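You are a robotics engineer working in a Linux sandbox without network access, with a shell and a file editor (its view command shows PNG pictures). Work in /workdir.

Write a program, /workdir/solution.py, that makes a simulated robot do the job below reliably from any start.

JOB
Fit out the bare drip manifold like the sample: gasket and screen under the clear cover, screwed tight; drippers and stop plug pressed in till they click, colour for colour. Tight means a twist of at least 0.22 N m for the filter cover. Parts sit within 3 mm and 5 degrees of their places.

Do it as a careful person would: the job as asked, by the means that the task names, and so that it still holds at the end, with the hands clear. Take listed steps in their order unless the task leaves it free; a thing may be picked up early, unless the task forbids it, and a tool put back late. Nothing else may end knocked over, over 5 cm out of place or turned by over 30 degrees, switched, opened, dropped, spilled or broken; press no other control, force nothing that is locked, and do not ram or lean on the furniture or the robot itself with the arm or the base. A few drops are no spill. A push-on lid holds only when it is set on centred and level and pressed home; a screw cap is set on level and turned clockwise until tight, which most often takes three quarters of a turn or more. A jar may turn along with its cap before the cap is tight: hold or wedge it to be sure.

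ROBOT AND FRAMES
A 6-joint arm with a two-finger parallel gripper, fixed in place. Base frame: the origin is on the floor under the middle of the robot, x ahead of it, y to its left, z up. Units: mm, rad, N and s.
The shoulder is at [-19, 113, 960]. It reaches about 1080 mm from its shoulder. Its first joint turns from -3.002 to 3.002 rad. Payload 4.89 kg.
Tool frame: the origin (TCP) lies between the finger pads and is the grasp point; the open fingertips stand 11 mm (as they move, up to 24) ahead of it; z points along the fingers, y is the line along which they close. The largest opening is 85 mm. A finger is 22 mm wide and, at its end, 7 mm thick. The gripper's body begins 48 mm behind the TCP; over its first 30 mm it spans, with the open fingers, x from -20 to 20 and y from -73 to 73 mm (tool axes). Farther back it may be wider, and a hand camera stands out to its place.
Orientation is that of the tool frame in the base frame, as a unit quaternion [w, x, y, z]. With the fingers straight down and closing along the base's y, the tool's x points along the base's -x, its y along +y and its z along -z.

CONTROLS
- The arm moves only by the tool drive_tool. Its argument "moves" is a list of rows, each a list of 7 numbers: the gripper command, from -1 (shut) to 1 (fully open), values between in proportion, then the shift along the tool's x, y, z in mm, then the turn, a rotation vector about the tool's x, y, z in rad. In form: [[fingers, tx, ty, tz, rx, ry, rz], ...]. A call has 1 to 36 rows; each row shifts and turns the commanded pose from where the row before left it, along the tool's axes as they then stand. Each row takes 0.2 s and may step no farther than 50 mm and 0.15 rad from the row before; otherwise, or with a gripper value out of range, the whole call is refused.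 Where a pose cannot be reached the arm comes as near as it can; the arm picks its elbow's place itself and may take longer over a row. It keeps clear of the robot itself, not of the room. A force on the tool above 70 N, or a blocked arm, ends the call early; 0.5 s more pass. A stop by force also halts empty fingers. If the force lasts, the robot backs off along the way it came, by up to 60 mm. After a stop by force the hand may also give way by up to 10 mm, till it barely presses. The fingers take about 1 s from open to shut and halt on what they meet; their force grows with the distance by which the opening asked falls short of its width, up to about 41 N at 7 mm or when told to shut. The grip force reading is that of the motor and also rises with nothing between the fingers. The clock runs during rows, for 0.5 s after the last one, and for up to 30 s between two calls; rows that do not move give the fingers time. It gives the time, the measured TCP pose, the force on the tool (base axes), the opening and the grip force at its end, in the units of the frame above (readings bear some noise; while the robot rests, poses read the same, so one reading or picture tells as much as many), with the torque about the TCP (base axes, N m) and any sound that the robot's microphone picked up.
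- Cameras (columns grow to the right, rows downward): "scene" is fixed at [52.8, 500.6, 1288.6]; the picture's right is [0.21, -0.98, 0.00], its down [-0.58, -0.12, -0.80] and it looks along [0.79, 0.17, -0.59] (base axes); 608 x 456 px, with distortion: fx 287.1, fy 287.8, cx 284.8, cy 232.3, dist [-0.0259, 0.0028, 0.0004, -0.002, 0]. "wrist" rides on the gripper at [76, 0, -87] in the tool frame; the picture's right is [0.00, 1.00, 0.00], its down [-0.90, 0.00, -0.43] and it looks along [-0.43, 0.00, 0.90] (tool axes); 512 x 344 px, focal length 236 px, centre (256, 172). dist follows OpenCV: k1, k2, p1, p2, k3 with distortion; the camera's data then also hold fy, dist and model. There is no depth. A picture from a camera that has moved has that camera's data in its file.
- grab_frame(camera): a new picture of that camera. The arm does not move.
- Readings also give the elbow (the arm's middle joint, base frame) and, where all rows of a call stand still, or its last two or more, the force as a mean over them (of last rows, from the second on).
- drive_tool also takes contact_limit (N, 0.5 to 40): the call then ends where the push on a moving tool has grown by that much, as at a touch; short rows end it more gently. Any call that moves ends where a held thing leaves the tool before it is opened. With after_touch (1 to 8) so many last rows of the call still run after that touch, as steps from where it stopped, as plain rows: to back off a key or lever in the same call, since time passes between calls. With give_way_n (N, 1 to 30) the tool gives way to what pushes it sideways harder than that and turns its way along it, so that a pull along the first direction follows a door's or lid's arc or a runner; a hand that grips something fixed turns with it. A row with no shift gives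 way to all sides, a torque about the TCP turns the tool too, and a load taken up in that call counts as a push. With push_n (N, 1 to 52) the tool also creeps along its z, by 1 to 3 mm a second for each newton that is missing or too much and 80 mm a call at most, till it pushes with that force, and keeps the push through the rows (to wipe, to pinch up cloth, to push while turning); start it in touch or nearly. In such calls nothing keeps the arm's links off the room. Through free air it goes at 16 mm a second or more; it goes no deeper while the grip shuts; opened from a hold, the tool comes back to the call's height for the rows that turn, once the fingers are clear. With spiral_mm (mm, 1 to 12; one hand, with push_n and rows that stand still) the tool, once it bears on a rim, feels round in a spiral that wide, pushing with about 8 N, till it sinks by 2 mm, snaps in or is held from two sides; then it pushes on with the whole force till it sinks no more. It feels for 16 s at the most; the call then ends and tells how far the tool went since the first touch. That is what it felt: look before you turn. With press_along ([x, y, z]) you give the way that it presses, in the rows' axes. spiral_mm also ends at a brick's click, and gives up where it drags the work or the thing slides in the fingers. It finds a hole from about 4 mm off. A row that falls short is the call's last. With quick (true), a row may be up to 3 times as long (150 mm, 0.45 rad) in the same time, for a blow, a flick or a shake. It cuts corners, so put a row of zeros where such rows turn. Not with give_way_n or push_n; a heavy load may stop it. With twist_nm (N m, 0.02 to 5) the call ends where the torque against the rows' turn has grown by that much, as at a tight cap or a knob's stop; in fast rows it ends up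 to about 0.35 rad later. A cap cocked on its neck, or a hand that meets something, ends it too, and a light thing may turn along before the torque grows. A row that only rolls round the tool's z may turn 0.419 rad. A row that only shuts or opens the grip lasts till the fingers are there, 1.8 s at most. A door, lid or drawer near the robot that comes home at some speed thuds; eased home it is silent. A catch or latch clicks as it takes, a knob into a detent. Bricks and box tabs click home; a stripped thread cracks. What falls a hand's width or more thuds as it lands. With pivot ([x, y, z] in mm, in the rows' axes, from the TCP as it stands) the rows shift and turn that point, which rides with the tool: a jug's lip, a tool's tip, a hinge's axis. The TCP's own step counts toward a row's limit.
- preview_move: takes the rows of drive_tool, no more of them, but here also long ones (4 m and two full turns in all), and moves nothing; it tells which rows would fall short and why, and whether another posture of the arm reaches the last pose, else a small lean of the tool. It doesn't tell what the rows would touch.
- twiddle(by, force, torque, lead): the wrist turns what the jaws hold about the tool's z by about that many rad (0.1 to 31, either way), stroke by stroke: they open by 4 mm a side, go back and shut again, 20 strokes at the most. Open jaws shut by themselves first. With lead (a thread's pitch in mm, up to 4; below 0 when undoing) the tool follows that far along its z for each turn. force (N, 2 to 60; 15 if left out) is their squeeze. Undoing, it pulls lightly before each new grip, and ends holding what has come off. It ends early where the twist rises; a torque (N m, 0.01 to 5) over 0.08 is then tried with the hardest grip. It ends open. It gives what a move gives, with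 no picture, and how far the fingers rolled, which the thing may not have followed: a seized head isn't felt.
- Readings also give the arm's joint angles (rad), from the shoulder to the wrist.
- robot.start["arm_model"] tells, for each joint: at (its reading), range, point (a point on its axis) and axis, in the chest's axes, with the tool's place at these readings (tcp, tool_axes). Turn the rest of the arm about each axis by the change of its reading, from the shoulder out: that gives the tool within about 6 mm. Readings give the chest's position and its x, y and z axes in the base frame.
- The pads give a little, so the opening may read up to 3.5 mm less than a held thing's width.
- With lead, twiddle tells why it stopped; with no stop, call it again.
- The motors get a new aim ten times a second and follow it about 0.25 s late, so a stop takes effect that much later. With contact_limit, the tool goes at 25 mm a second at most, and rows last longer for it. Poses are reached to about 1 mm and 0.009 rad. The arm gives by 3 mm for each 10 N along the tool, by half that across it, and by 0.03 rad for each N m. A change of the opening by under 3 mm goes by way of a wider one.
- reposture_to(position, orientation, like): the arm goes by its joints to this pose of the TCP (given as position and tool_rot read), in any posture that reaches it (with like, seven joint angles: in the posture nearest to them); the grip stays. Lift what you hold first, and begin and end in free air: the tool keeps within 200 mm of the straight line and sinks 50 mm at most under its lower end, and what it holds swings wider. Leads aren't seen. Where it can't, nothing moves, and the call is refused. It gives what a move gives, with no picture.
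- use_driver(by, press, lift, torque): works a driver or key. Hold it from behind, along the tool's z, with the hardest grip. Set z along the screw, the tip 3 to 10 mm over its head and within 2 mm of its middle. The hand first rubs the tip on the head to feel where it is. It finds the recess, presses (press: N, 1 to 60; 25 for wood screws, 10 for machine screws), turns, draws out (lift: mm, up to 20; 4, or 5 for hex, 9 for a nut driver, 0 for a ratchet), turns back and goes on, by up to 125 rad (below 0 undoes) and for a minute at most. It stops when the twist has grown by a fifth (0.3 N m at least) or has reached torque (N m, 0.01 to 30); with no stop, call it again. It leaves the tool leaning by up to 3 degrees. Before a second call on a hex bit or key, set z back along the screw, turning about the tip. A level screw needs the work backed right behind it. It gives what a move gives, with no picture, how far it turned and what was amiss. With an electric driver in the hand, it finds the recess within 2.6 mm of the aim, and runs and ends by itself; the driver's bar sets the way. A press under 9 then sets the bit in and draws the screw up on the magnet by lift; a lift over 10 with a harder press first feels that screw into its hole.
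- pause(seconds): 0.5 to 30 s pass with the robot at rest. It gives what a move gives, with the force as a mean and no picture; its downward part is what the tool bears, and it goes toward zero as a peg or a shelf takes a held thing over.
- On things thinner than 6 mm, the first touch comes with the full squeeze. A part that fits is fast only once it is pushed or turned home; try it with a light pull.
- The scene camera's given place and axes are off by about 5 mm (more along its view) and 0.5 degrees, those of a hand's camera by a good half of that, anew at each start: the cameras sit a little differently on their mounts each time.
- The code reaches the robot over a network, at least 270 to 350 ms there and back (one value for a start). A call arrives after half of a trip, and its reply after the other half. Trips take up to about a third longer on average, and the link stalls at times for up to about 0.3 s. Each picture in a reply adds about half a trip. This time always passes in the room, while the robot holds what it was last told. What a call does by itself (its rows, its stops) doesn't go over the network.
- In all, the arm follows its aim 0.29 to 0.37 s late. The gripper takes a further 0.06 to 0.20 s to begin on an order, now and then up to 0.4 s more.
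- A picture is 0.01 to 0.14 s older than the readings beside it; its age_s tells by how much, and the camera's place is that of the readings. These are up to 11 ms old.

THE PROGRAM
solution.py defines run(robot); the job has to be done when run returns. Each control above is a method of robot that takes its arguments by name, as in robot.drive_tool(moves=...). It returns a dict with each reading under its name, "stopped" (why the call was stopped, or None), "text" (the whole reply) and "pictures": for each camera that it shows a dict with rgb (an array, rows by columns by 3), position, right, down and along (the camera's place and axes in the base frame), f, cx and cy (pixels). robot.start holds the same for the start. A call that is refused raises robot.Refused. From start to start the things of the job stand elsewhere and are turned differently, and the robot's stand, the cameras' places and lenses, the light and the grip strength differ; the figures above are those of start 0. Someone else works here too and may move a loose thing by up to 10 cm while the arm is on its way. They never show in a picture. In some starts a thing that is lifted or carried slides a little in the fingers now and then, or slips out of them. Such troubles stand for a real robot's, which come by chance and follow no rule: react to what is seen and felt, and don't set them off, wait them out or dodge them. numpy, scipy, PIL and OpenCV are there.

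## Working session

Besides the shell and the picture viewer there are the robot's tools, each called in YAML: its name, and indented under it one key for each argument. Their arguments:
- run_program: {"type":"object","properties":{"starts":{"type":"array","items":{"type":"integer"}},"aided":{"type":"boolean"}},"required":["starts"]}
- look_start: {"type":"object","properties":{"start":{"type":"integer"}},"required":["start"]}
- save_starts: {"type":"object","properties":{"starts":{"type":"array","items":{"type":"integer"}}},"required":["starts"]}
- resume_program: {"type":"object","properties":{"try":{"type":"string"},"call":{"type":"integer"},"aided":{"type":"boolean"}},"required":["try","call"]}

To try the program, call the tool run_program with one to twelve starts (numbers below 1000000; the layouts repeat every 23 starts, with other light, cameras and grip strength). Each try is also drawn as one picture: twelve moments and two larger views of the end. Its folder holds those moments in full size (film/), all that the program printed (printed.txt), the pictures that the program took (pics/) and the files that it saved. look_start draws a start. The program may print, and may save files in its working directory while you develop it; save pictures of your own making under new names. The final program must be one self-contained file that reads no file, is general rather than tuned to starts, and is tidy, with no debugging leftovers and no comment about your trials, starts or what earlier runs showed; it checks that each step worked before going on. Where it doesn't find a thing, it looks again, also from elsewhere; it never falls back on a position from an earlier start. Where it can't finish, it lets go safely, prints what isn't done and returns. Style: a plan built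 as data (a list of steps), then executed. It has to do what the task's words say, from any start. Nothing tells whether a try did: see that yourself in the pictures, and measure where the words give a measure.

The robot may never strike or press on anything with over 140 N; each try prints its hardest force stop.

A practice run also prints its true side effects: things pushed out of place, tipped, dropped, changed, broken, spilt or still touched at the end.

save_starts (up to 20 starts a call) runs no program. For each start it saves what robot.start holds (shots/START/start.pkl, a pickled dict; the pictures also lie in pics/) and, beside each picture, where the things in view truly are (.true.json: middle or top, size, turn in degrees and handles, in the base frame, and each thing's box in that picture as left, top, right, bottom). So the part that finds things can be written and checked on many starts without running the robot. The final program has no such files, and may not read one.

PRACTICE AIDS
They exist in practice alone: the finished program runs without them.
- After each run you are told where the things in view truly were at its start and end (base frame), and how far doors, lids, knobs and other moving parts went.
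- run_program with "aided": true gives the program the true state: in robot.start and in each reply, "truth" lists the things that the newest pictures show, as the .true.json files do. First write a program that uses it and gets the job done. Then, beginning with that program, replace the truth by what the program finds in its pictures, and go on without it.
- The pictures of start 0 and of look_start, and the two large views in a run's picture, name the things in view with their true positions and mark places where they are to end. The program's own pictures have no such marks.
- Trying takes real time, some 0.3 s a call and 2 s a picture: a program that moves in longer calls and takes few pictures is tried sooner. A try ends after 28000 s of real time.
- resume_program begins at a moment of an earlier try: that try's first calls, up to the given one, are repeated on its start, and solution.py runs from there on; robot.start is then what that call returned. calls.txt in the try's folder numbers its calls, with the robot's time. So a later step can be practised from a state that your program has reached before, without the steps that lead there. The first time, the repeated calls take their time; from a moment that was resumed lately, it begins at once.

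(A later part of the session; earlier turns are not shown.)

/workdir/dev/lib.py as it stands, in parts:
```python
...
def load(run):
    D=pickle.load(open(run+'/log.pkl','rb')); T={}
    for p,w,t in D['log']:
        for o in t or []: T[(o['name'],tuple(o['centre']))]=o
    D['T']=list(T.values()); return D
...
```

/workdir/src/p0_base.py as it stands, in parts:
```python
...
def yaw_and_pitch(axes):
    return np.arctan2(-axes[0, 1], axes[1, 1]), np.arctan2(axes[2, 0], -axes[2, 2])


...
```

run_program:
  starts: [112,108,94,97,106,103]
  aided: true

```text
start 112: the program ran to its end; ended at 2460 s after 1003 calls; force stops 0; side effects: none; picture: runs/027_start112/film.png
truly, at the start (base frame, mm): bare drip manifold middle [310.0, 722.0, 764.0], turned 45.0 degrees; gasket middle [223.0, 530.0, 754.0], turned -41.0 degrees; filter screen middle [52.0, 701.0, 769.0], turned 42.0 degrees; filter cover middle [136.0, 597.0, 770.0], turned 96.0 degrees; dripper middle [348.0, 655.0, 762.0], turned -46.0 degrees; dripper middle [472.0, 805.0, 758.0], turned -134.0 degrees; stop plug middle [501.0, 845.0, 752.0], turned 131.0 degrees; dripper middle [516.0, 799.0, 758.0], turned -53.0 degrees; dripper middle [322.0, 630.0, 762.0], turned -46.0 degrees; dripper middle [374.0, 680.0, 762.0], turned -46.0 degrees; dripper middle [297.0, 604.0, 762.0], turned -46.0 degrees; gasket rest middle [223.0, 530.0, 746.0], turned 49.0 degrees; dripper holder middle [348.0, 655.0, 747.0], turned 44.0 degrees
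truly, at the end (base frame, mm): bare drip manifold middle [383.0, 743.0, 773.0], turned 17.0 degrees; gasket middle [297.0, 717.0, 780.0], turned -75.0 degrees; filter screen middle [374.0, 840.0, 750.0], turned 32.0 degrees; filter cover middle [371.0, 673.0, 782.0], turned 86.0 degrees; dripper middle [501.0, 826.0, 748.0], turned 32.0 degrees; stop plug middle [502.0, 845.0, 752.0], turned 132.0 degrees; dripper middle [535.0, 782.0, 748.0], turned -136.0 degrees; mouldy soil block middle [85.0, 750.0, 761.0], turned -25.0 degrees; plastic plant pot middle [-49.0, 813.0, 785.0], turned -45.0 degrees; sample drip manifold middle [237.0, 795.0, 789.0], turned 45.0 degrees; gasket rest middle [223.0, 530.0, 746.0], turned 49.0 degrees; vermiculite cup middle [56.0, 905.0, 783.0], turned -45.0 degrees; dripper holder middle [354.0, 650.0, 747.0], turned 40.0 degrees; plastic plant pot middle [-141.0, 919.0, 785.0], turned -45.0 degrees; seed dish middle [156.0, 1032.0, 753.0], turned -45.0 degrees
setback: fit the cover: the cover does not go in
setback: fit the cover: the cover does not go in
setback: fit the cover: the manifold is nowhere to be seen
setback: fit the cover: the manifold is nowhere to be seen
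setback: fit the cover: the manifold is nowhere to be seen
setback: fit the cover: the manifold is nowhere to be seen
setback: fit the cover: the manifold is nowhere to be seen
setback: fit the cover: the manifold is nowhere to be seen
setback: fit the cover: the cover has left the hand
setback: fit the cover: no pose of the arm shows that place
setback: fit the cover: the manifold is nowhere to be seen
setback: fit the cover: the fingers met something beside the cover
setback: fit the cover: the manifold is nowhere to be seen
setback: fit the cover: the fingers did not close on the cover
setback: fit the cover: the manifold is nowhere to be seen
setback: fit the cover: the fingers did not close on the cover
setback: fit the cover: the manifold is nowhere to be seen
setback: fit the cover: the cover is nowhere to be seen
not done: fit the cover; trick; fit the dripper of port 7; trick; fit the dripper of port 1; trick; fit the stop plug
t 2460.0 pics 292 cpu 323

start 108: the program ran to its end; ended at 1551 s after 675 calls; force stops 0; side effects: none; picture: runs/027_start108/film.png
truly, at the start (base frame, mm): bare drip manifold middle [764.0, -74.0, 764.0], turned -41.0 degrees; gasket middle [585.0, -6.0, 754.0], turned -128.0 degrees; filter screen middle [770.0, 247.0, 769.0], turned 125.0 degrees; filter cover middle [624.0, 101.0, 770.0], turned -147.0 degrees; dripper middle [838.0, -275.0, 758.0], turned -17.0 degrees; dripper middle [913.0, -206.0, 758.0], turned 33.0 degrees; stop plug middle [758.0, -180.0, 756.0], turned -135.0 degrees; dripper middle [631.0, -53.0, 762.0], turned -135.0 degrees; dripper middle [682.0, -104.0, 762.0], turned -135.0 degrees; dripper middle [689.0, -177.0, 758.0], turned -52.0 degrees; dripper middle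 [671.0, 69.0, 758.0], turned -6.0 degrees; gasket rest middle [585.0, -6.0, 746.0], turned -38.0 degrees; mouldy soil block middle [785.0, 163.0, 761.0], turned -115.0 degrees; dripper holder middle [707.0, -129.0, 747.0], turned -45.0 degrees; sample drip manifold middle [831.0, 11.0, 789.0], turned -45.0 degrees; plastic plant pot middle [849.0, 297.0, 785.0], turned -135.0 degrees
truly, at the end (base frame, mm): bare drip manifold middle [764.0, -74.0, 764.0], turned -41.0 degrees; gasket middle [694.0, -18.0, 776.0], turned -129.0 degrees; filter screen middle [694.0, -17.0, 803.0], turned 84.0 degrees; filter cover middle [694.0, -17.0, 814.0], turned -37.0 degrees; dripper middle [736.0, -54.0, 782.0], turned 150.0 degrees; dripper middle [913.0, -206.0, 758.0], turned 33.0 degrees; stop plug middle [773.0, -85.0, 776.0], turned -34.0 degrees; dripper middle [632.0, -52.0, 762.0], turned -135.0 degrees; dripper middle [683.0, -103.0, 762.0], turned -135.0 degrees; dripper middle [689.0, -177.0, 758.0], turned -52.0 degrees; dripper middle [845.0, -148.0, 782.0], turned 25.0 degrees; dripper holder middle [708.0, -128.0, 747.0], turned -45.0 degrees; sample drip manifold middle [831.0, 11.0, 789.0], turned -45.0 degrees; gasket rest middle [585.0, -6.0, 746.0], turned -39.0 degrees; mouldy soil block middle [785.0, 163.0, 761.0], turned -115.0 degrees; vermiculite cup middle [940.0, 191.0, 783.0], turned -135.0 degrees
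the manifold is fitted out
t 1551.3 pics 125 cpu 201

start 94: the program ran to its end; ended at 1655 s after 701 calls; force stops 0; side effects: none; picture: runs/027_start94/film.png
truly, at the start (base frame, mm): bare drip manifold middle [140.0, 825.0, 764.0], turned 46.0 degrees; gasket middle [45.0, 652.0, 754.0], turned -41.0 degrees; filter screen middle [12.0, 725.0, 769.0], turned 167.0 degrees; filter cover middle [-25.0, 759.0, 770.0], turned -45.0 degrees; dripper middle [209.0, 721.0, 758.0], turned 134.0 degrees; dripper middle [302.0, 982.0, 758.0], turned -99.0 degrees; stop plug middle [247.0, 817.0, 756.0], turned -45.0 degrees; dripper middle [-55.0, 799.0, 758.0], turned -25.0 degrees; dripper middle [308.0, 924.0, 758.0], turned -94.0 degrees; dripper middle [256.0, 767.0, 758.0], turned 116.0 degrees; dripper middle [120.0, 634.0, 758.0], turned -42.0 degrees; gasket rest middle [45.0, 652.0, 746.0], turned 49.0 degrees; dripper holder middle [196.0, 766.0, 747.0], turned 45.0 degrees
truly, at the end (base frame, mm): bare drip manifold middle [136.0, 824.0, 764.0], turned 46.0 degrees; gasket middle [76.0, 757.0, 776.0], turned -54.0 degrees; filter screen middle [77.0, 757.0, 803.0], turned 78.0 degrees; filter cover middle [76.0, 757.0, 814.0], turned -133.0 degrees; dripper middle [115.0, 797.0, 782.0], turned -109.0 degrees; dripper middle [302.0, 982.0, 758.0], turned -99.0 degrees; stop plug middle [148.0, 832.0, 776.0], turned -127.0 degrees; dripper middle [-55.0, 799.0, 758.0], turned -25.0 degrees; dripper middle [308.0, 924.0, 758.0], turned -94.0 degrees; dripper middle [256.0, 767.0, 758.0], turned 116.0 degrees; dripper middle [215.0, 901.0, 782.0], turned -91.0 degrees; dripper holder middle [195.0, 767.0, 747.0],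 turned 44.0 degrees; sample drip manifold middle [60.0, 902.0, 789.0], turned 45.0 degrees; gasket rest middle [45.0, 652.0, 746.0], turned 49.0 degrees; mouldy soil block middle [-92.0, 856.0, 761.0], turned -25.0 degrees; seed dish middle [-21.0, 1138.0, 753.0], turned -45.0 degrees
the manifold is fitted out
t 1655.0 pics 132 cpu 191

start 97: the program ran to its end; ended at 1452 s after 582 calls; force stops 0; side effects: none; picture: runs/027_start97/film.png
truly, at the start (base frame, mm): bare drip manifold middle [210.0, 828.0, 764.0], turned 41.0 degrees; gasket middle [114.0, 644.0, 754.0], turned -48.0 degrees; filter screen middle [142.0, 586.0, 769.0], turned -2.0 degrees; filter cover middle [-6.0, 746.0, 770.0], turned -63.0 degrees; dripper middle [267.0, 766.0, 762.0], turned -45.0 degrees; dripper middle [391.0, 871.0, 758.0], turned -155.0 degrees; stop plug middle [324.0, 932.0, 752.0], turned 179.0 degrees; dripper middle [83.0, 734.0, 758.0], turned -65.0 degrees; dripper middle [241.0, 740.0, 762.0], turned -45.0 degrees; dripper middle [202.0, 643.0, 758.0], turned 151.0 degrees; dripper middle [216.0, 715.0, 762.0], turned -45.0 degrees
truly, at the end (base frame, mm): bare drip manifold middle [209.0, 826.0, 764.0], turned 41.0 degrees; gasket middle [143.0, 766.0, 776.0], turned -66.0 degrees; filter screen middle [144.0, 766.0, 803.0], turned -4.0 degrees; filter cover middle [143.0, 766.0, 814.0], turned -112.0 degrees; dripper middle [185.0, 802.0, 782.0], turned 158.0 degrees; dripper middle [391.0, 871.0, 758.0], turned -155.0 degrees; stop plug middle [222.0, 833.0, 776.0], turned -15.0 degrees; dripper middle [83.0, 734.0, 758.0], turned -65.0 degrees; dripper middle [241.0, 741.0, 762.0], turned -45.0 degrees; dripper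 middle [202.0, 643.0, 758.0], turned 151.0 degrees; dripper middle [295.0, 896.0, 782.0], turned -75.0 degrees; dripper holder middle [266.0, 766.0, 747.0], turned 45.0 degrees; sample drip manifold middle [131.0, 902.0, 789.0], turned 45.0 degrees; gasket rest middle [114.0, 644.0, 746.0], turned 42.0 degrees; mouldy soil block middle [-21.0, 856.0, 761.0], turned -25.0 degrees; vermiculite cup middle [-49.0, 1011.0, 783.0], turned -45.0 degrees
setback: trick: the stop plug is not where it was
the manifold is fitted out
t 1452.1 pics 113 cpu 169

start 106: the program ran to its end; ended at 1751 s after 727 calls; force stops 0; side effects: none; picture: runs/027_start106/film.png
truly, at the start (base frame, mm): bare drip manifold middle [397.0, 818.0, 764.0], turned 47.0 degrees; gasket middle [307.0, 603.0, 754.0], turned -49.0 degrees; filter screen middle [196.0, 651.0, 769.0], turned 31.0 degrees; filter cover middle [182.0, 734.0, 770.0], turned 157.0 degrees; dripper middle [592.0, 818.0, 758.0], turned -176.0 degrees; dripper middle [510.0, 802.0, 762.0], turned -46.0 degrees; stop plug middle [484.0, 777.0, 756.0], turned -46.0 degrees; dripper middle [354.0, 653.0, 762.0], turned -46.0 degrees; dripper middle [406.0, 703.0, 762.0], turned -46.0 degrees; dripper middle [458.0, 752.0, 762.0], turned -46.0 degrees; dripper middle [438.0, 668.0, 758.0], turned 58.0 degrees; gasket rest middle [307.0, 603.0, 746.0], turned 41.0 degrees
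truly, at the end (base frame, mm): bare drip manifold middle [397.0, 817.0, 764.0], turned 47.0 degrees; gasket middle [338.0, 749.0, 776.0], turned -37.0 degrees; filter screen middle [338.0, 750.0, 803.0], turned 32.0 degrees; filter cover middle [338.0, 749.0, 814.0], turned -154.0 degrees; dripper middle [376.0, 790.0, 782.0], turned 30.0 degrees; dripper middle [508.0, 804.0, 762.0], turned -46.0 degrees; stop plug middle [408.0, 825.0, 776.0], turned -102.0 degrees; dripper middle [354.0, 653.0, 762.0], turned -46.0 degrees; dripper middle [405.0, 703.0, 762.0], turned -46.0 degrees; dripper middle [457.0, 753.0, 762.0], turned -46.0 degrees; dripper middle [473.0, 896.0, 782.0], turned 131.0 degrees; sample drip manifold middle [307.0, 866.0, 789.0], turned 45.0 degrees; dripper holder middle [431.0, 728.0, 747.0], turned 44.0 degrees; mouldy soil block middle [155.0, 820.0, 761.0], turned -25.0 degrees; gasket rest middle [307.0, 603.0, 746.0], turned 41.0 degrees; vermiculite cup middle [127.0, 976.0, 783.0], turned -45.0 degrees
setback: trick: the cover has left the hand
setback: fit the dripper of port 1: the fingers did not close on the dripper of port 1
the manifold is fitted out
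t 1751.0 pics 140 cpu 195

start 103: the program ran to its end; ended at 1873 s after 751 calls; force stops 0; side effects: none; picture: runs/027_start103/film.png
truly, at the start (base frame, mm): bare drip manifold middle [158.0, 837.0, 764.0], turned 45.0 degrees; gasket middle [39.0, 621.0, 754.0], turned -46.0 degrees; filter screen middle [139.0, 649.0, 769.0], turned -60.0 degrees; filter cover middle [-94.0, 743.0, 770.0], turned -45.0 degrees; dripper middle [230.0, 741.0, 758.0], turned -49.0 degrees; dripper middle [316.0, 858.0, 758.0], turned 136.0 degrees; stop plug middle [247.0, 817.0, 756.0], turned -45.0 degrees; dripper middle [120.0, 689.0, 762.0], turned -45.0 degrees; dripper middle [76.0, 671.0, 758.0], turned -51.0 degrees; dripper middle [221.0, 791.0, 762.0], turned -45.0 degrees; dripper middle [145.0, 715.0, 762.0], turned -45.0 degrees; gasket rest middle [39.0, 621.0, 746.0], turned 44.0 degrees; dripper holder middle [196.0, 766.0, 747.0], turned 45.0 degrees
truly, at the end (base frame, mm): bare drip manifold middle [158.0, 837.0, 764.0], turned 46.0 degrees; gasket middle [98.0, 769.0, 776.0], turned -46.0 degrees; filter screen middle [98.0, 769.0, 803.0], turned -84.0 degrees; filter cover middle [97.0, 770.0, 814.0], turned -131.0 degrees; dripper middle [136.0, 810.0, 782.0], turned 16.0 degrees; dripper middle [316.0, 858.0, 758.0], turned 136.0 degrees; stop plug middle [170.0, 844.0, 776.0], turned -118.0 degrees; dripper middle [119.0, 689.0, 762.0], turned -45.0 degrees; dripper middle [76.0, 671.0, 758.0], turned -51.0 degrees; dripper middle [221.0, 791.0, 762.0], turned -45.0 degrees; dripper middle [237.0, 913.0, 782.0], turned 62.0 degrees; dripper holder middle [196.0, 766.0, 747.0], turned 45.0 degrees; sample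 drip manifold middle [60.0, 902.0, 789.0], turned 45.0 degrees; mouldy soil block middle [-92.0, 856.0, 761.0], turned -25.0 degrees; gasket rest middle [39.0, 621.0, 746.0], turned 44.0 degrees; vermiculite cup middle [-120.0, 1011.0, 783.0], turned -45.0 degrees
setback: fit the dripper of port 1: the dripper of port 1 has left the hand
setback: fit the dripper of port 1: the dripper of port 1 has left the hand
the manifold is fitted out
t 1873.2 pics 147 cpu 220
```

```bash
cd /workdir; grep -A75 "TRICK lay" runs/027_start112/trace.txt | cut -c1-230
```

```text
  TRICK lay
    pick part d(tool) [-0.16 -0.41  0.1 ] share 0.82 mis 0.29 w 64.3 pitch -30
    #124 drive_tool {'contact_limit': 3} [96.3, 634.0, 773.6] [-0.3, 0.3, 0.7] 43.8   stopped in row 21: the force on the tool changed by as much as was asked; t 
    #125 drive_tool {'push_n': 2} [96.1, 634.3, 773.6] [0.0, -0.07, 1.02] 43.8    
done: trick
    look_at_manifold manifold d(tool) [0.02 0.02 0.  ] dyaw 0.01 share 0.82
    look_at_manifold manifold d(tool) [-0.28 -0.37 -0.02] dyaw -0.28 share 0.82
    seated cover [-0.24 -0.42 -6.44] share 0.46 mis 1.81
    seated cover [ -0.32  -0.4  -10.13] share 0.46 mis 1.81
    seated cover [-1.07 -1.2  -4.31] share 0.33 mis 1.60
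    sightings cover [152. 619. 765.] (220, 290) [153.6 634.4 764.2] y348 t90 s0.81
    sightings cover [154. 634. 764.] (90, 200) [153.4 634.2 764.2] y347 t90 s0.87
    #166 drive_tool {'contact_limit': 3} [141.9, 876.6, 784.9] [-0.2, -0.2, 0.5] 42.8   stopped in row 21: the force on the tool changed by as much as was asked; t 
    #167 drive_tool {'push_n': 2} [142.0, 876.6, 784.8] [-0.43, 0.31, 1.45] 42.8    
    sightings cover [131. 880. 742.] (220, 290) [129.5 879.2 739.9] y0 t0 s0.82 | [ 23.7 924.2 764.2] y148 t90 s0.59
    sightings cover [130. 879. 740.] (90, 200) [129.4 879.  739.9] y0 t0 s0.84
    pick part d(tool) [-0.67 -0.1   0.  ] share 0.69 mis 0.23 w 63.8 pitch -0
    take_aim part d(tool) [2.59 1.19 0.01] share 0.37 mis 0.55 w 44.5 pitch 0
    take_aim manifold d(tool) [-0.07  0.13  0.  ] dyaw -0.04 share 0.83
    take_aim part d(tool) [4.   0.38 0.01] share 0.45 mis 0.19 w 44.5 pitch 0
    take_aim manifold d(tool) [-0.06 -0.38  0.  ] dyaw 0.10 share 0.91
    #206 drive_tool {'contact_limit': 6} [251.1, 657.8, 845.3] [0.6, 0.2, -3.1] 44.5   stopped in row 1: the force on the tool changed by as much as was asked; th 
    #207 drive_tool {'contact_limit': 4} [251.1, 657.8, 845.3] [-0.7, -1.0, -0.1] 44.5   stopped in row 3: the force on the tool changed by as much as was asked; th 
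    #208 drive_tool {'push_n': 8, 'spiral_mm': 3} [251.1, 657.5, 845.3] [-0.12, -1.49, 7.39] 44.5   stopped in row 3: it sank and bears again, or is held from two sides; the c 
setback: fit the cover: the cover does not go in
    look_at_manifold manifold d(tool) [-0.16  1.81 -0.01] dyaw 0.38 share 0.84
    look_at_manifold manifold d(tool) [ 0.17 -0.22  0.01] dyaw -0.05 share 0.84
    take_aim part d(tool) [ 0.52 -0.72 -0.  ] share 0.32 mis 0.50 w 44.1 pitch -0
    take_aim manifold d(tool) [-0.24  0.    0.  ] dyaw -0.03 share 0.88
    take_aim part d(tool) [ 1.26  0.21 -0.  ] share 0.34 mis 0.29 w 44.1 pitch -0
    take_aim manifold d(tool) [ 0.1 -0.4 -0. ] dyaw 0.03 share 0.88
    #229 drive_tool {'contact_limit': 6} [250.9, 655.7, 844.6] [-2.3, -2.1, 1.5] 43.7   stopped in row 1: the force on the tool changed by as much as was asked; th 
    #230 drive_tool {'contact_limit': 4} [250.9, 655.7, 844.6] [-2.1, -2.8, 1.7] 43.7   stopped in row 3: the force on the tool changed by as much as was asked; th 
    #231 drive_tool {'push_n': 8, 'spiral_mm': 3} [251.0, 649.2, 844.3] [-0.45, -0.07, 6.54] 43.1    
setback: fit the cover: the cover does not go in
    look_at_manifold manifold d(tool) [-1.09  0.8  -0.07] dyaw 0.33 share 0.10
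    look_at_manifold manifold d(tool) [1.21 0.76 0.08] dyaw 0.88 share 0.12
    look_at_manifold manifold d(tool) [-0.08  1.53 -0.  ] dyaw -0.06 share 0.14
setback: fit the cover: the manifold is nowhere to be seen
    #263 drive_tool {'contact_limit': 3} [176.5, 880.8, 810.4] [0.1, -0.7, 0.4] 43.1   stopped in row 9: the force on the tool changed by as much as was asked; th 
    #264 drive_tool {'push_n': 2} [176.4, 880.8, 810.3] [-0.02, 0.05, 1.67] 43.1    
    sightings cover [172. 880. 754.] (220, 290) [166.  877.7 739.9] y0 t0 s0.80
    sightings cover [166. 878. 740.] (90, 200) [166.1 878.  739.9] y0 t0 s0.81
    pick part d(tool) [-0.2   0.14  0.  ] share 0.78 mis 0.39 w 64.4 pitch 0
    take_aim part d(tool) [-0.2   0.75 -0.  ] share 0.65 mis 0.42 w 43.5 pitch -0
    take_aim manifold d(tool) [-6.61  0.59  0.02] dyaw 0.59 share 0.08
    look_at_manifold manifold d(tool) [-1.37  0.06 -0.08] dyaw -1.23 share 0.12
    look_at_manifold manifold d(tool) [-0.85  1.81 -0.04] dyaw 0.01 share 0.12
    look_at_manifold manifold d(tool) [-1.26  0.35 -0.08] dyaw -0.78 share 0.14
    look_at_manifold manifold d(tool) [-2.52 -2.31 -0.15] dyaw -1.43 share 0.52
    look_at_manifold manifold d(tool) [-2.51  0.44 -0.16] dyaw -0.59 share 0.52
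setback: fit the cover: the manifold is nowhere to be seen
    look_at_manifold manifold d(tool) [0.64 1.76 0.04] dyaw 0.70 share 0.12
    look_at_manifold manifold d(tool) [-0.15 -2.21 -0.02] dyaw -1.31 share 0.13
    look_at_manifold manifold d(tool) [ 0.48 -0.24  0.03] dyaw -0.60 share 0.13
    look_at_manifold manifold d(tool) [-2.08 -2.45 -0.14] dyaw -1.32 share 0.52
    look_at_manifold manifold d(tool) [-2.76  0.4  -0.18] dyaw -0.59 share 0.52
setback: fit the cover: the manifold is nowhere to be seen
    take_aim part d(tool) [-0.74 -0.35  0.  ] share 0.62 mis 0.43 w 43.5 pitch -0
    take_aim manifold d(tool) [-2.05  0.49  0.01] dyaw 0.61 share 0.08
    look_at_manifold manifold d(tool) [0.5  1.55 0.03] dyaw 0.80 share 0.11
    look_at_manifold manifold d(tool) [-0.5   1.89 -0.03] dyaw 0.44 share 0.13
    look_at_manifold manifold d(tool) [-1.41  0.58 -0.09] dyaw -0.57 share 0.12
setback: fit the cover: the manifold is nowhere to be seen
    look_at_manifold manifold d(tool) [1.09 1.77 0.07] dyaw 0.88 share 0.12
    look_at_manifold manifold d(tool) [0.47 2.19 0.02] dyaw 0.98 share 0.14
    look_at_manifold manifold d(tool) [-1.11  0.97 -0.06] dyaw -0.25 share 0.13
setback: fit the cover: the manifold is nowhere to be seen
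    take_aim part d(tool) [-3.14  1.56  0.01] share 0.40 mis 0.43 w 43.5 pitch -0
    take_aim manifold d(tool) [ 5.35 -1.98 -0.02] dyaw -0.00 share 0.12
    look_at_manifold manifold d(tool) [1.07 1.98 0.07] dyaw 0.93 share 0.11
    look_at_manifold manifold d(tool) [0.78 0.93 0.05] dyaw -0.22 share 0.13
    look_at_manifold manifold d(tool) [-1.    0.43 -0.06] dyaw -0.65 share 0.13
setback: fit the cover: the manifold is nowhere to be seen
    look_at_manifold manifold d(tool) [-1.66 -0.34 -0.11] dyaw -1.34 share 0.12
    #452 drive_tool {} [346.3, 730.6, 916.5] [-0.1, -0.9, -0.2] 5.6   stopped in row 27: the held thing left the tool; the commanded pose is now  
```

View /workdir/runs/027_start112/film.png

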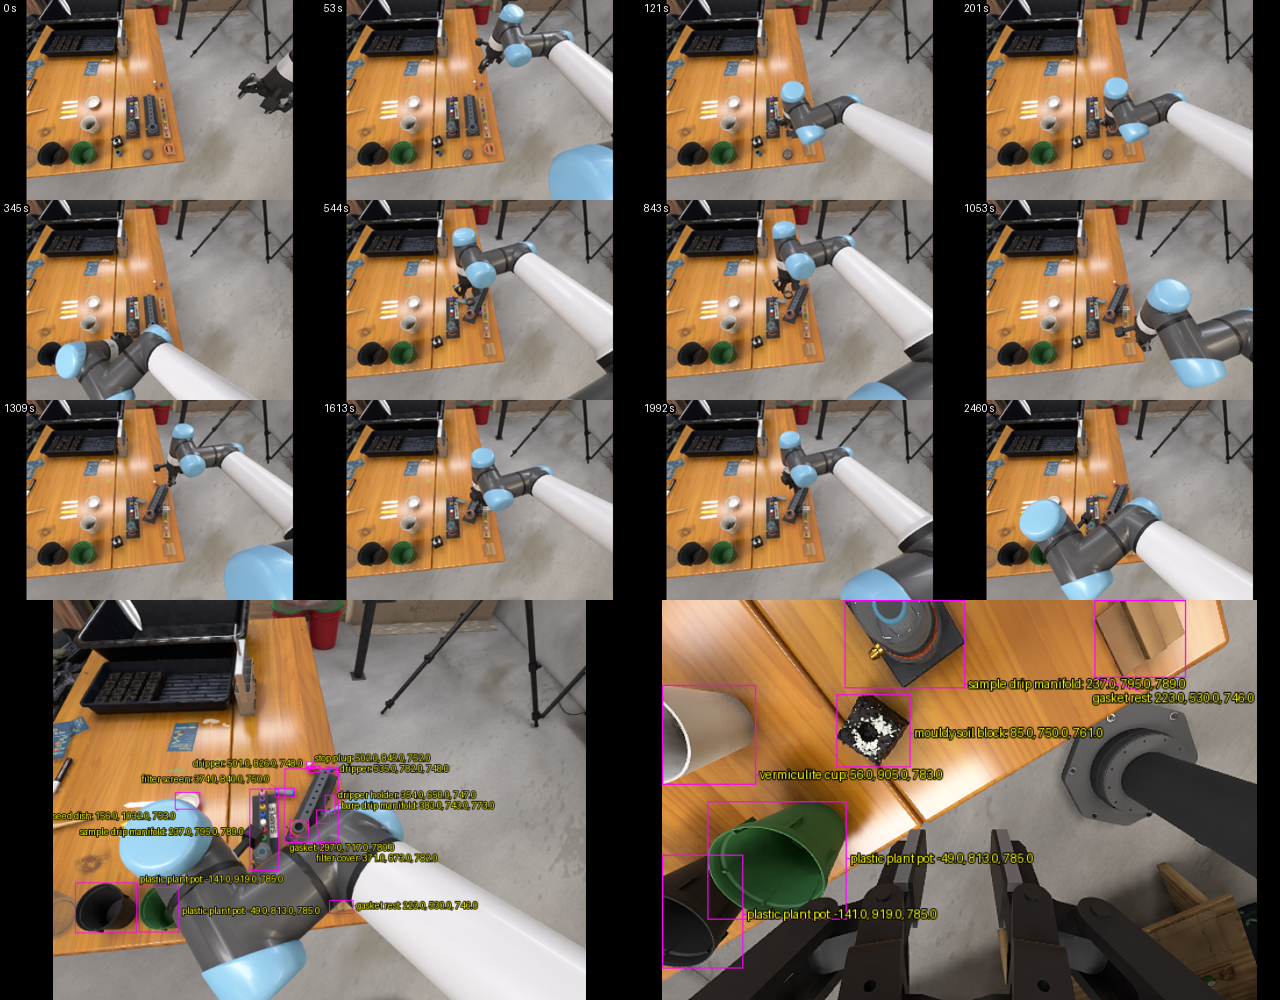

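```bash
cd /workdir; cat > dev/cover.py <<'E'
import sys,pickle,numpy as np
exec(open('/workdir/src/p0_base.py').read())
np.set_printoptions(suppress=True,precision=1,linewidth=200)
L=[e for e in pickle.load(open('/workdir/runs/%s/log.pkl'%sys.argv[1],'rb')) if e[0]=='call']
a,b=map(int,sys.argv[2].split('-'))
for n in range(a,b+1):
    e=L[n-1]; r=e[3]
    if 'position' not in r: print(n,'pic'); continue
    A=Rotation.from_quat(np.roll(r['tool_rot'],-1)).as_matrix(); P=np.array(r['position'])
    g=lambda s:next((t for t in r.get('truth') or [] if s in t['name']),None)
    c,s,m=g('cover'),g('screen'),g('bare')
    print(n,'t%.0f'%r['t'],len(e[2].get('moves',[])),P,np.degrees(yaw_and_pitch(A)).round(),'F',r['force'],'w',r['gripper_width'],'cov',c and (str((np.array(c['centre'])-P)@A),c['centre'],c['tilt']),'scr',s and (s['centre'],s['tilt']),m and m['centre'],r.get('heard',''))
E
python dev/cover.py 027_start112 190-240 | sed 's/\.0,/,/g; s/\.0]/]/g'
```

```text
190 t437 6 [129.5 879.6 844.5] [-177.   -0.] F [-0.5, -0.1, 0.1] w 63.8 cov ('[ 0.5 -0.8 74.5]', [130, 880, 770], 0) scr ([250, 657, 803], 0) [311, 722, 764] 
191 t438 1 [129.5 879.5 844.6] [-177.   -0.] F [-0.3, 0.1, -1.6] w 63.8 cov ('[ 0.5 -0.9 74.6]', [130, 880, 770], 0) scr ([250, 657, 803], 0) [311, 722, 764] 
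192 pic
193 t441 5 [128.9 879.  824.4] [-177.    0.] F [0.2, 0.3, 0.6] w 63.8 cov ('[ 1.  -0.6 54.4]', [130, 880, 770], 0) scr ([250, 657, 803], 0) [311, 722, 764] 
194 t444 12 [128.6 878.4 794.4] [-177.   -0.] F [-0.6, 0.2, 1.1] w 63.8 cov ('[ 1.6 -1.5 24.4]', [130, 880, 770], 0) scr ([250, 657, 803], 0) [311, 722, 764] 
195 t447 1 [128.6 878.3 794.8] [-177.   -0.] F [0, 0.6, 0] w 44.5 cov ('[ 1.6 -0.6 24.8]', [130, 879, 770], 0) scr ([250, 657, 803], 0) [311, 722, 764] 
196 t449 5 [128.7 878.5 810.8] [-177.    0.] F [0.1, 0, -0.5] w 44.5 cov ('[ 2.   0.6 30.8]', [131, 878, 780], 1) scr ([250, 657, 803], 0) [311, 722, 764] 
197 t451 7 [129.2 878.9 906.5] [-177.    0.] F [1, -0.2, 0.3] w 44.5 cov ('[ 1.6 -0.1 31.5]', [131, 879, 875], 1) scr ([250, 657, 803], 0) [311, 722, 764] 
198 t456 18 [248.  655.6 906. ] [45.  0.] F [0.5, -1, -1] w 44.5 cov ('[ 1.1  0.1 31. ]', [247, 655, 875], 1) scr ([250, 657, 803], 0) [311, 722, 764] 
199 t457 1 [247.9 655.8 906. ] [45.  0.] F [-0.4, 0.4, -0.4] w 44.5 cov ('[ 1.9  0.6 31. ]', [246, 655, 875], 1) scr ([250, 657, 803], 0) [311, 722, 764] 
200 pic
201 t459 1 [247.9 655.8 905.9] [45.  0.] F [-0.1, 0.2, -0.6] w 44.5 cov ('[ 1.9  0.6 30.9]', [246, 655, 875], 1) scr ([250, 657, 803], 0) [311, 722, 764] 
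202 t462 11 [249.7 656.4 854.4] [45.  0.] F [-0.6, -0.8, -1.2] w 44.5 cov ('[ 2.1  0.3 31.4]', [248, 655, 823], 1) scr ([250, 657, 803], 0) [311, 722, 764] 
203 t464 1 [249.6 656.4 853.9] [45.  0.] F [0.6, -0.2, -0.3] w 44.5 cov ('[ 2.   0.2 31.9]', [248, 655, 822], 1) scr ([250, 657, 803], 0) [311, 722, 764] 
204 pic
205 t466 3 [251.3 657.7 846.4] [45. -0.] F [1.4, -3, 0.6] w 44.5 cov ('[ 2.2 -0.2 31.4]', [250, 656, 815], 1) scr ([250, 657, 803], 0) [311, 722, 764] 
206 t467 1 [251.1 657.8 845.3] [45.  0.] F [0.6, 0.2, -3.1] w 44.5 cov ('[ 2.7  0.3 31.3]', [249, 656, 814], 0) scr ([250, 657, 803], 0) [311, 722, 764] 
207 t469 7 [251.1 657.8 845.3] [45.  0.] F [-0.7, -1, -0.1] w 44.5 cov ('[ 2.7  0.3 31.3]', [249, 656, 814], 0) scr ([250, 657, 803], 0) [311, 722, 764] 
208 t476 3 [251.1 657.5 845.3] [45. -1.] F [-1.6, 1, -0.7] w 44.5 cov ('[ 2.9  0.4 31.3]', [249, 656, 814], 0) scr ([250, 657, 803], 0) [311, 722, 765] 
209 t478 5 [251.8 656.1 909. ] [45. -1.] F [0.8, 0.7, -0.2] w 44.5 cov ('[ 2.3  0.3 31. ]', [250, 655, 878], 1) scr ([250, 654, 803], 0) [310, 720, 764] 
210 t482 11 [338.  714.8 909.8] [-42.   4.] F [-0.1, -0.3, -0.5] w 44.5 cov ('[ 2.4  0.3 31. ]', [335, 718, 879], 5) scr ([250, 654, 803], 0) [310, 720, 764] 
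211 t483 1 [338.  714.8 910. ] [-42.   3.] F [0.2, -0.7, 0.3] w 44.5 cov ('[ 2.5  0.3 31.2]', [335, 718, 879], 5) scr ([250, 654, 803], 0) [310, 720, 764] 
212 pic
213 t487 14 [331.  749.6 908.9] [66.  4.] F [0.4, 0.2, 0.5] w 44.5 cov ('[ 2.1  0.3 32.1]', [329, 746, 877], 5) scr ([250, 654, 803], 0) [310, 720, 764] 
214 t489 1 [331.3 749.4 908.9] [66.  4.] F [-0.2, 0.3, -0.5] w 44.5 cov ('[ 3.   0.2 31.2]', [329, 745, 878], 5) scr ([250, 654, 803], 0) [310, 720, 764] 
215 pic
216 t493 14 [299.  731.3 909.2] [175.   3.] F [0.6, -1.1, -0.5] w 44.5 cov ('[ 2.1 -0.1 31.4]', [303, 731, 878], 5) scr ([250, 654, 803], 0) [310, 720, 764] 
217 t494 1 [299.2 731.2 909.2] [175.   3.] F [-0.7, 0, -0.3] w 44.5 cov ('[ 1.9 -0.2 31.4]', [303, 731, 878], 5) scr ([250, 654, 803], 0) [310, 720, 764] 
218 pic
219 t500 17 [251.8 656.4 908.1] [46. -0.] F [-1.3, 0.7, -0.6] w 44.1 cov ('[ 2.4  0.3 32.1]', [250, 655, 876], 1) scr ([250, 654, 803], 0) [310, 720, 764] 
220 t501 1 [251.9 656.5 908. ] [46. -0.] F [-0.5, 0.2, 0] w 44.1 cov ('[ 2.5  0.3 32. ]', [250, 655, 876], 1) scr ([250, 654, 803], 0) [310, 720, 764] 
221 pic
222 t503 1 [252.  656.6 908. ] [45.  0.] F [-0.5, -0.4, -0.8] w 44.1 cov ('[ 2.4  0.2 32. ]', [250, 655, 876], 1) scr ([250, 654, 803], 0) [310, 720, 764] 
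223 t506 11 [251.6 655.9 855.7] [45. -0.] F [-0.5, -0.1, -0.2] w 44.1 cov ('[ 2.6 -0.2 31.7]', [250, 654, 824], 1) scr ([250, 654, 803], 0) [310, 720, 764] 
224 t508 1 [251.4 655.8 855.8] [45. -0.] F [-0.5, 0.4, -0.4] w 44.1 cov ('[ 2.4 -0.3 31.8]', [250, 654, 824], 1) scr ([250, 654, 803], 0) [310, 720, 764] 
225 pic
226 t510 3 [252.7 656.9 850.2] [46. -0.] F [-0.5, -0.3, 5] w 43.7 cov ('[ 2.5 -0.1 31.2]', [251, 655, 819], 1) scr ([250, 654, 803], 0) [310, 720, 764] 
227 t511 1 [252.9 657.1 850. ] [46. -0.] F [0.2, 0.6, 10.3] w 43.7 cov ('[ 3.  -0.1 32. ]', [251, 655, 818], 2) scr ([250, 654, 803], 0) [310, 720, 764] 
228 t512 1 [253.4 657.6 849.2] [45.  0.] F [4.3, 0.1, 12.4] w 43.7 cov ('[ 3.5 -0.1 31.2]', [251, 655, 818], 3) scr ([250, 654, 803], 0) [310, 720, 764] 
229 t514 1 [250.9 655.7 844.6] [45.  0.] F [-2.3, -2.1, 1.5] w 43.7 cov ('[ 2.4  0.2 30.6]', [249, 654, 814], 0) scr ([250, 654, 803], 0) [310, 720, 764] 
230 t515 5 [250.9 655.7 844.6] [45.  0.] F [-2.1, -2.8, 1.7] w 43.7 cov ('[ 2.4  0.2 30.6]', [249, 654, 814], 0) scr ([250, 654, 803], 0) [310, 720, 764] 
231 t533 3 [251.  649.2 844.3] [45.  0.] F [1.3, -8.8, 7.8] w 43.1 cov ('[ 1.4 -0.2 30.3]', [250, 648, 814], 0) scr ([251, 649, 803], 0) [310, 716, 765] 
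232 t535 5 [249.8 650.9 903.5] [45.  1.] F [0.7, 0.6, -12.7] w 43.1 cov ('[ 5.8  0.5 30.6]', [245, 647, 873], 17) scr ([244, 645, 862], 17) [292, 700, 799] 
233 t538 12 [339.  712.9 910.4] [-42.   3.] F [0.2, 2.2, -12.8] w 43.1 cov ('[ 7.5 -0.2 30.9]', [332, 719, 880], 25) scr ([330, 722, 870], 25) [401, 745, 809] 
234 t539 1 [339.  712.5 910.7] [-43.   4.] F [0.3, 1, -12.8] w 43.1 cov ('[ 7.5 -0.2 31.3]', [332, 719, 880], 25) scr ([330, 722, 870], 25) [402, 744, 809] 
235 pic
236 t544 14 [330.4 747.5 910.1] [66.  3.] F [0.1, -0.1, -0.2] w 43.1 cov ('[ 6.  -0.8 31.5]', [328, 740, 879], 19) scr ([335, 820, 757], 106) [383, 743, 773] 
237 t545 1 [330.4 747.6 910.1] [66.  3.] F [-0.1, 0.6, -0.1] w 43.1 cov ('[ 5.2 -0.5 31.5]', [328, 741, 879], 19) scr ([335, 820, 757], 106) [383, 743, 773] 
238 pic
239 t550 14 [298.7 730.  909.4] [175.   3.] F [0.6, 0.4, -1.5] w 43.1 cov ('[ 5.4 -0.6 31.8]', [306, 730, 878], 19) scr ([335, 820, 757], 106) [383, 743, 773] 
240 t551 1 [298.7 730.  909.6] [175.   3.] F [0.6, 0.2, -0.9] w 43.1 cov ('[ 5.5  0.4 32. ]', [306, 729, 878], 19) scr ([335, 820, 757], 106) [383, 743, 773] 
```

```bash
cd /workdir; cat > dev/slides2.py <<'E'
import sys,pickle,glob,numpy as np
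exec(open('/workdir/src/p0_base.py').read())
np.set_printoptions(suppress=True,precision=1,linewidth=200)
tot={}
for run in sorted(sum((glob.glob('/workdir/runs/'+p) for p in sys.argv[1:]),[])):
    try: L=pickle.load(open(run+'/log.pkl','rb'))
    except Exception: continue
    if not isinstance(L,list): continue
    n=0; ref=None; ins=[]
    for e in L:
        if e[0]=='enter': ins.append(e[1]); 
        if e[0]=='leave' and ins: ins.pop()
        if e[0]!='call': continue
        n+=1; r=e[3]
        if 'position' not in r or not r.get('truth'): continue
        shut='moves' in e[2] and e[2]['moves'][0][0]==-1 and r['gripper_width']>10
        if not shut: ref=None; continue
        if 'contact_limit' in e[2] and r['stopped'] or 'push_n' in e[2]: ref='x'
        if isinstance(ref,str): continue
        A=Rotation.from_quat(np.roll(r['tool_rot'],-1)).as_matrix(); P=np.array(r['position'])
        T=[t for t in r['truth'] if t['name'].split()[-1] in('plug','dripper','screen','cover','gasket')]
        if ref is None:
            t=min(T,key=lambda t:np.linalg.norm(np.array(t['centre'])-P-20*A[:,2])); name=t['name']; tot[name]=tot.get(name,0)+1
            ref=(np.array(t['centre'])-P)@A; n0=n; tilt0=t['tilt']; continue
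        T=[t for t in T if t['name']==name]
        if not T: continue
        t=min(T,key=lambda t:np.linalg.norm((np.array(t['centre'])-P)@A-ref)); d=(np.array(t['centre'])-P)@A-ref
        if 2.2<np.linalg.norm(d)<25:
            print(run[14:],n,'+%d'%(n-n0),name,'d tool',d,'world',A@d,'pitch %.0f'%np.degrees(yaw_and_pitch(A)[1]),'tilt',tilt0,t['tilt'],'w',r['gripper_width'],ins[-1:]); ref=ref+d
print(tot)
E
python dev/slides2.py '01[6-9]_*' '02*' 2>&1 | tail -80
```

```text
021_start66 272 +3 dripper d tool [-0.1  0.5  2.3] world [-0.1  0.6 -2.3] pitch 5 tilt 0 0 w 15.7 ['insert']
021_start72 230 +11 dripper d tool [-0.9  0.2  2.1] world [ 0.5  0.2 -2.3] pitch 35 tilt 1 1 w 15.7 ['insert']
021_start75 204 +7 dripper d tool [ 0.1 -0.1  4.2] world [-0.1 -0.1 -4.2] pitch -0 tilt 0 0 w 15.9 ['insert']
022_start67 184 +5 filter cover d tool [-0.2  0.7  3.1] world [-0.6 -0.5 -3.1] pitch 0 tilt 92 66 w 42.6 ['set_down']
022_start67 344 +5 dripper d tool [-20.3  -0.2   8.3] world [  2.5  -1.5 -21.7] pitch 60 tilt 0 91 w 11.6 ['set_down']
023_start66 327 +8 stop plug d tool [-0.7 -0.9  2.6] world [ 0.6 -0.7 -2.7] pitch 15 tilt 1 1 w 15.2 ['take_aim']
024_start66 202 +2 filter cover d tool [ 5.   0.1 10. ] world [ -0.6   0.4 -11.2] pitch -30 tilt 92 84 w 42.7 ['pick']
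024_start66 237 +1 filter cover d tool [ 1.  -0.5  4. ] world [ 0.5 -0.2 -4.1] pitch -15 tilt 0 1 w 44.4 ['pick']
024_start66 238 +2 filter cover d tool [1.9 0.5 8.2] world [-0.3  0.5 -8.4] pitch -15 tilt 0 0 w 44.4 ['pick']
024_start66 440 +3 dripper d tool [ 1.3 -0.6  3.5] world [-1.3 -0.6 -3.5] pitch 0 tilt 0 30 w 15.4 ['set_down']
024_start68 282 +3 dripper d tool [-0.5  0.2  2.3] world [ 0.2 -0.3 -2.3] pitch 5 tilt 1 1 w 15.5 []
024_start81 299 +15 dripper d tool [-0.6  0.6  4.5] world [ 0.4  0.7 -4.5] pitch -0 tilt 1 0 w 15.6 ['insert']
024_start81 318 +1 dripper d tool [-0.2  0.2 15.7] world [  0.2   0.2 -15.7] pitch -0 tilt 0 0 w 14.4 ['pick']
024_start82 662 +3 dripper d tool [ 0.8 -0.5  2.3] world [ 0.4 -0.8 -2.3] pitch -0 tilt 1 1 w 15.6 ['insert']
024_start85 351 +3 dripper d tool [ 1.1 -0.3  2.3] world [ 0.2  1.1 -2.3] pitch 0 tilt 0 30 w 15.2 ['set_down']
026_start104 211 +3 dripper d tool [-0.1  0.   2.2] world [ 0.1  0.1 -2.2] pitch -0 tilt 90 90 w 36.1 ['set_down']
026_start104 583 +4 stop plug d tool [ 0.4 -0.5  2.2] world [-0.1 -0.6 -2.2] pitch -0 tilt 91 92 w 24.0 ['set_down']
026_start112 56 +3 dripper d tool [ 0.6 -0.1  2.5] world [ 0.4  0.5 -2.5] pitch 0 tilt 0 30 w 15.2 ['set_down']
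027_start103 207 +3 dripper d tool [-0.5 -0.1  2.9] world [-0.5  0.3 -2.9] pitch 0 tilt 0 34 w 15.2 ['set_down']
027_start106 131 +1 filter cover d tool [ 3.9 -0.7  5.7] world [ 0.3 -0.8 -6.9] pitch -30 tilt 0 0 w 43.7 ['pick']
027_start106 333 +3 dripper d tool [-2.2  0.4  1.3] world [-2.2  0.2 -1.3] pitch 0 tilt 91 60 w 15.3 ['set_down']
027_start112 89 +4 filter screen d tool [ 0.4  1.  -2.9] world [-1.   0.2  2.9] pitch 0 tilt 1 0 w 19.0 ['take_aim']
027_start112 196 +1 filter cover d tool [0.4 1.2 6. ] world [ 0.6 -1.2 -6. ] pitch 0 tilt 0 1 w 44.5 ['pick']
027_start112 366 +73 filter cover d tool [-3.6  0.3  5.8] world [ 2.6 -2.  -6. ] pitch 3 tilt 0 3 w 43.5 ['look_at_manifold']
027_start112 403 +110 filter cover d tool [-3.1  0.   1.2] world [ 2.2 -2.  -1.4] pitch 4 tilt 0 3 w 43.5 ['look_at_manifold']
027_start112 449 +156 filter cover d tool [-0.1 -0.1  2.6] world [ 0.1  0.1 -2.6] pitch 4 tilt 0 15 w 43.3 ['look_at_manifold']
027_start94 167 +3 filter cover d tool [ 1.6 -0.1  2. ] world [ 1.6 -0.3 -2. ] pitch 0 tilt 92 65 w 43.1 ['set_down']
027_start97 142 +4 filter cover d tool [ 0.8 -0.1  2.1] world [ 2.2  0.2 -0.3] pitch 60 tilt 0 90 w 44.1 ['set_down']
{'gasket': 51, 'filter screen': 53, 'filter cover': 76, 'dripper': 427, 'stop plug': 94}
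```

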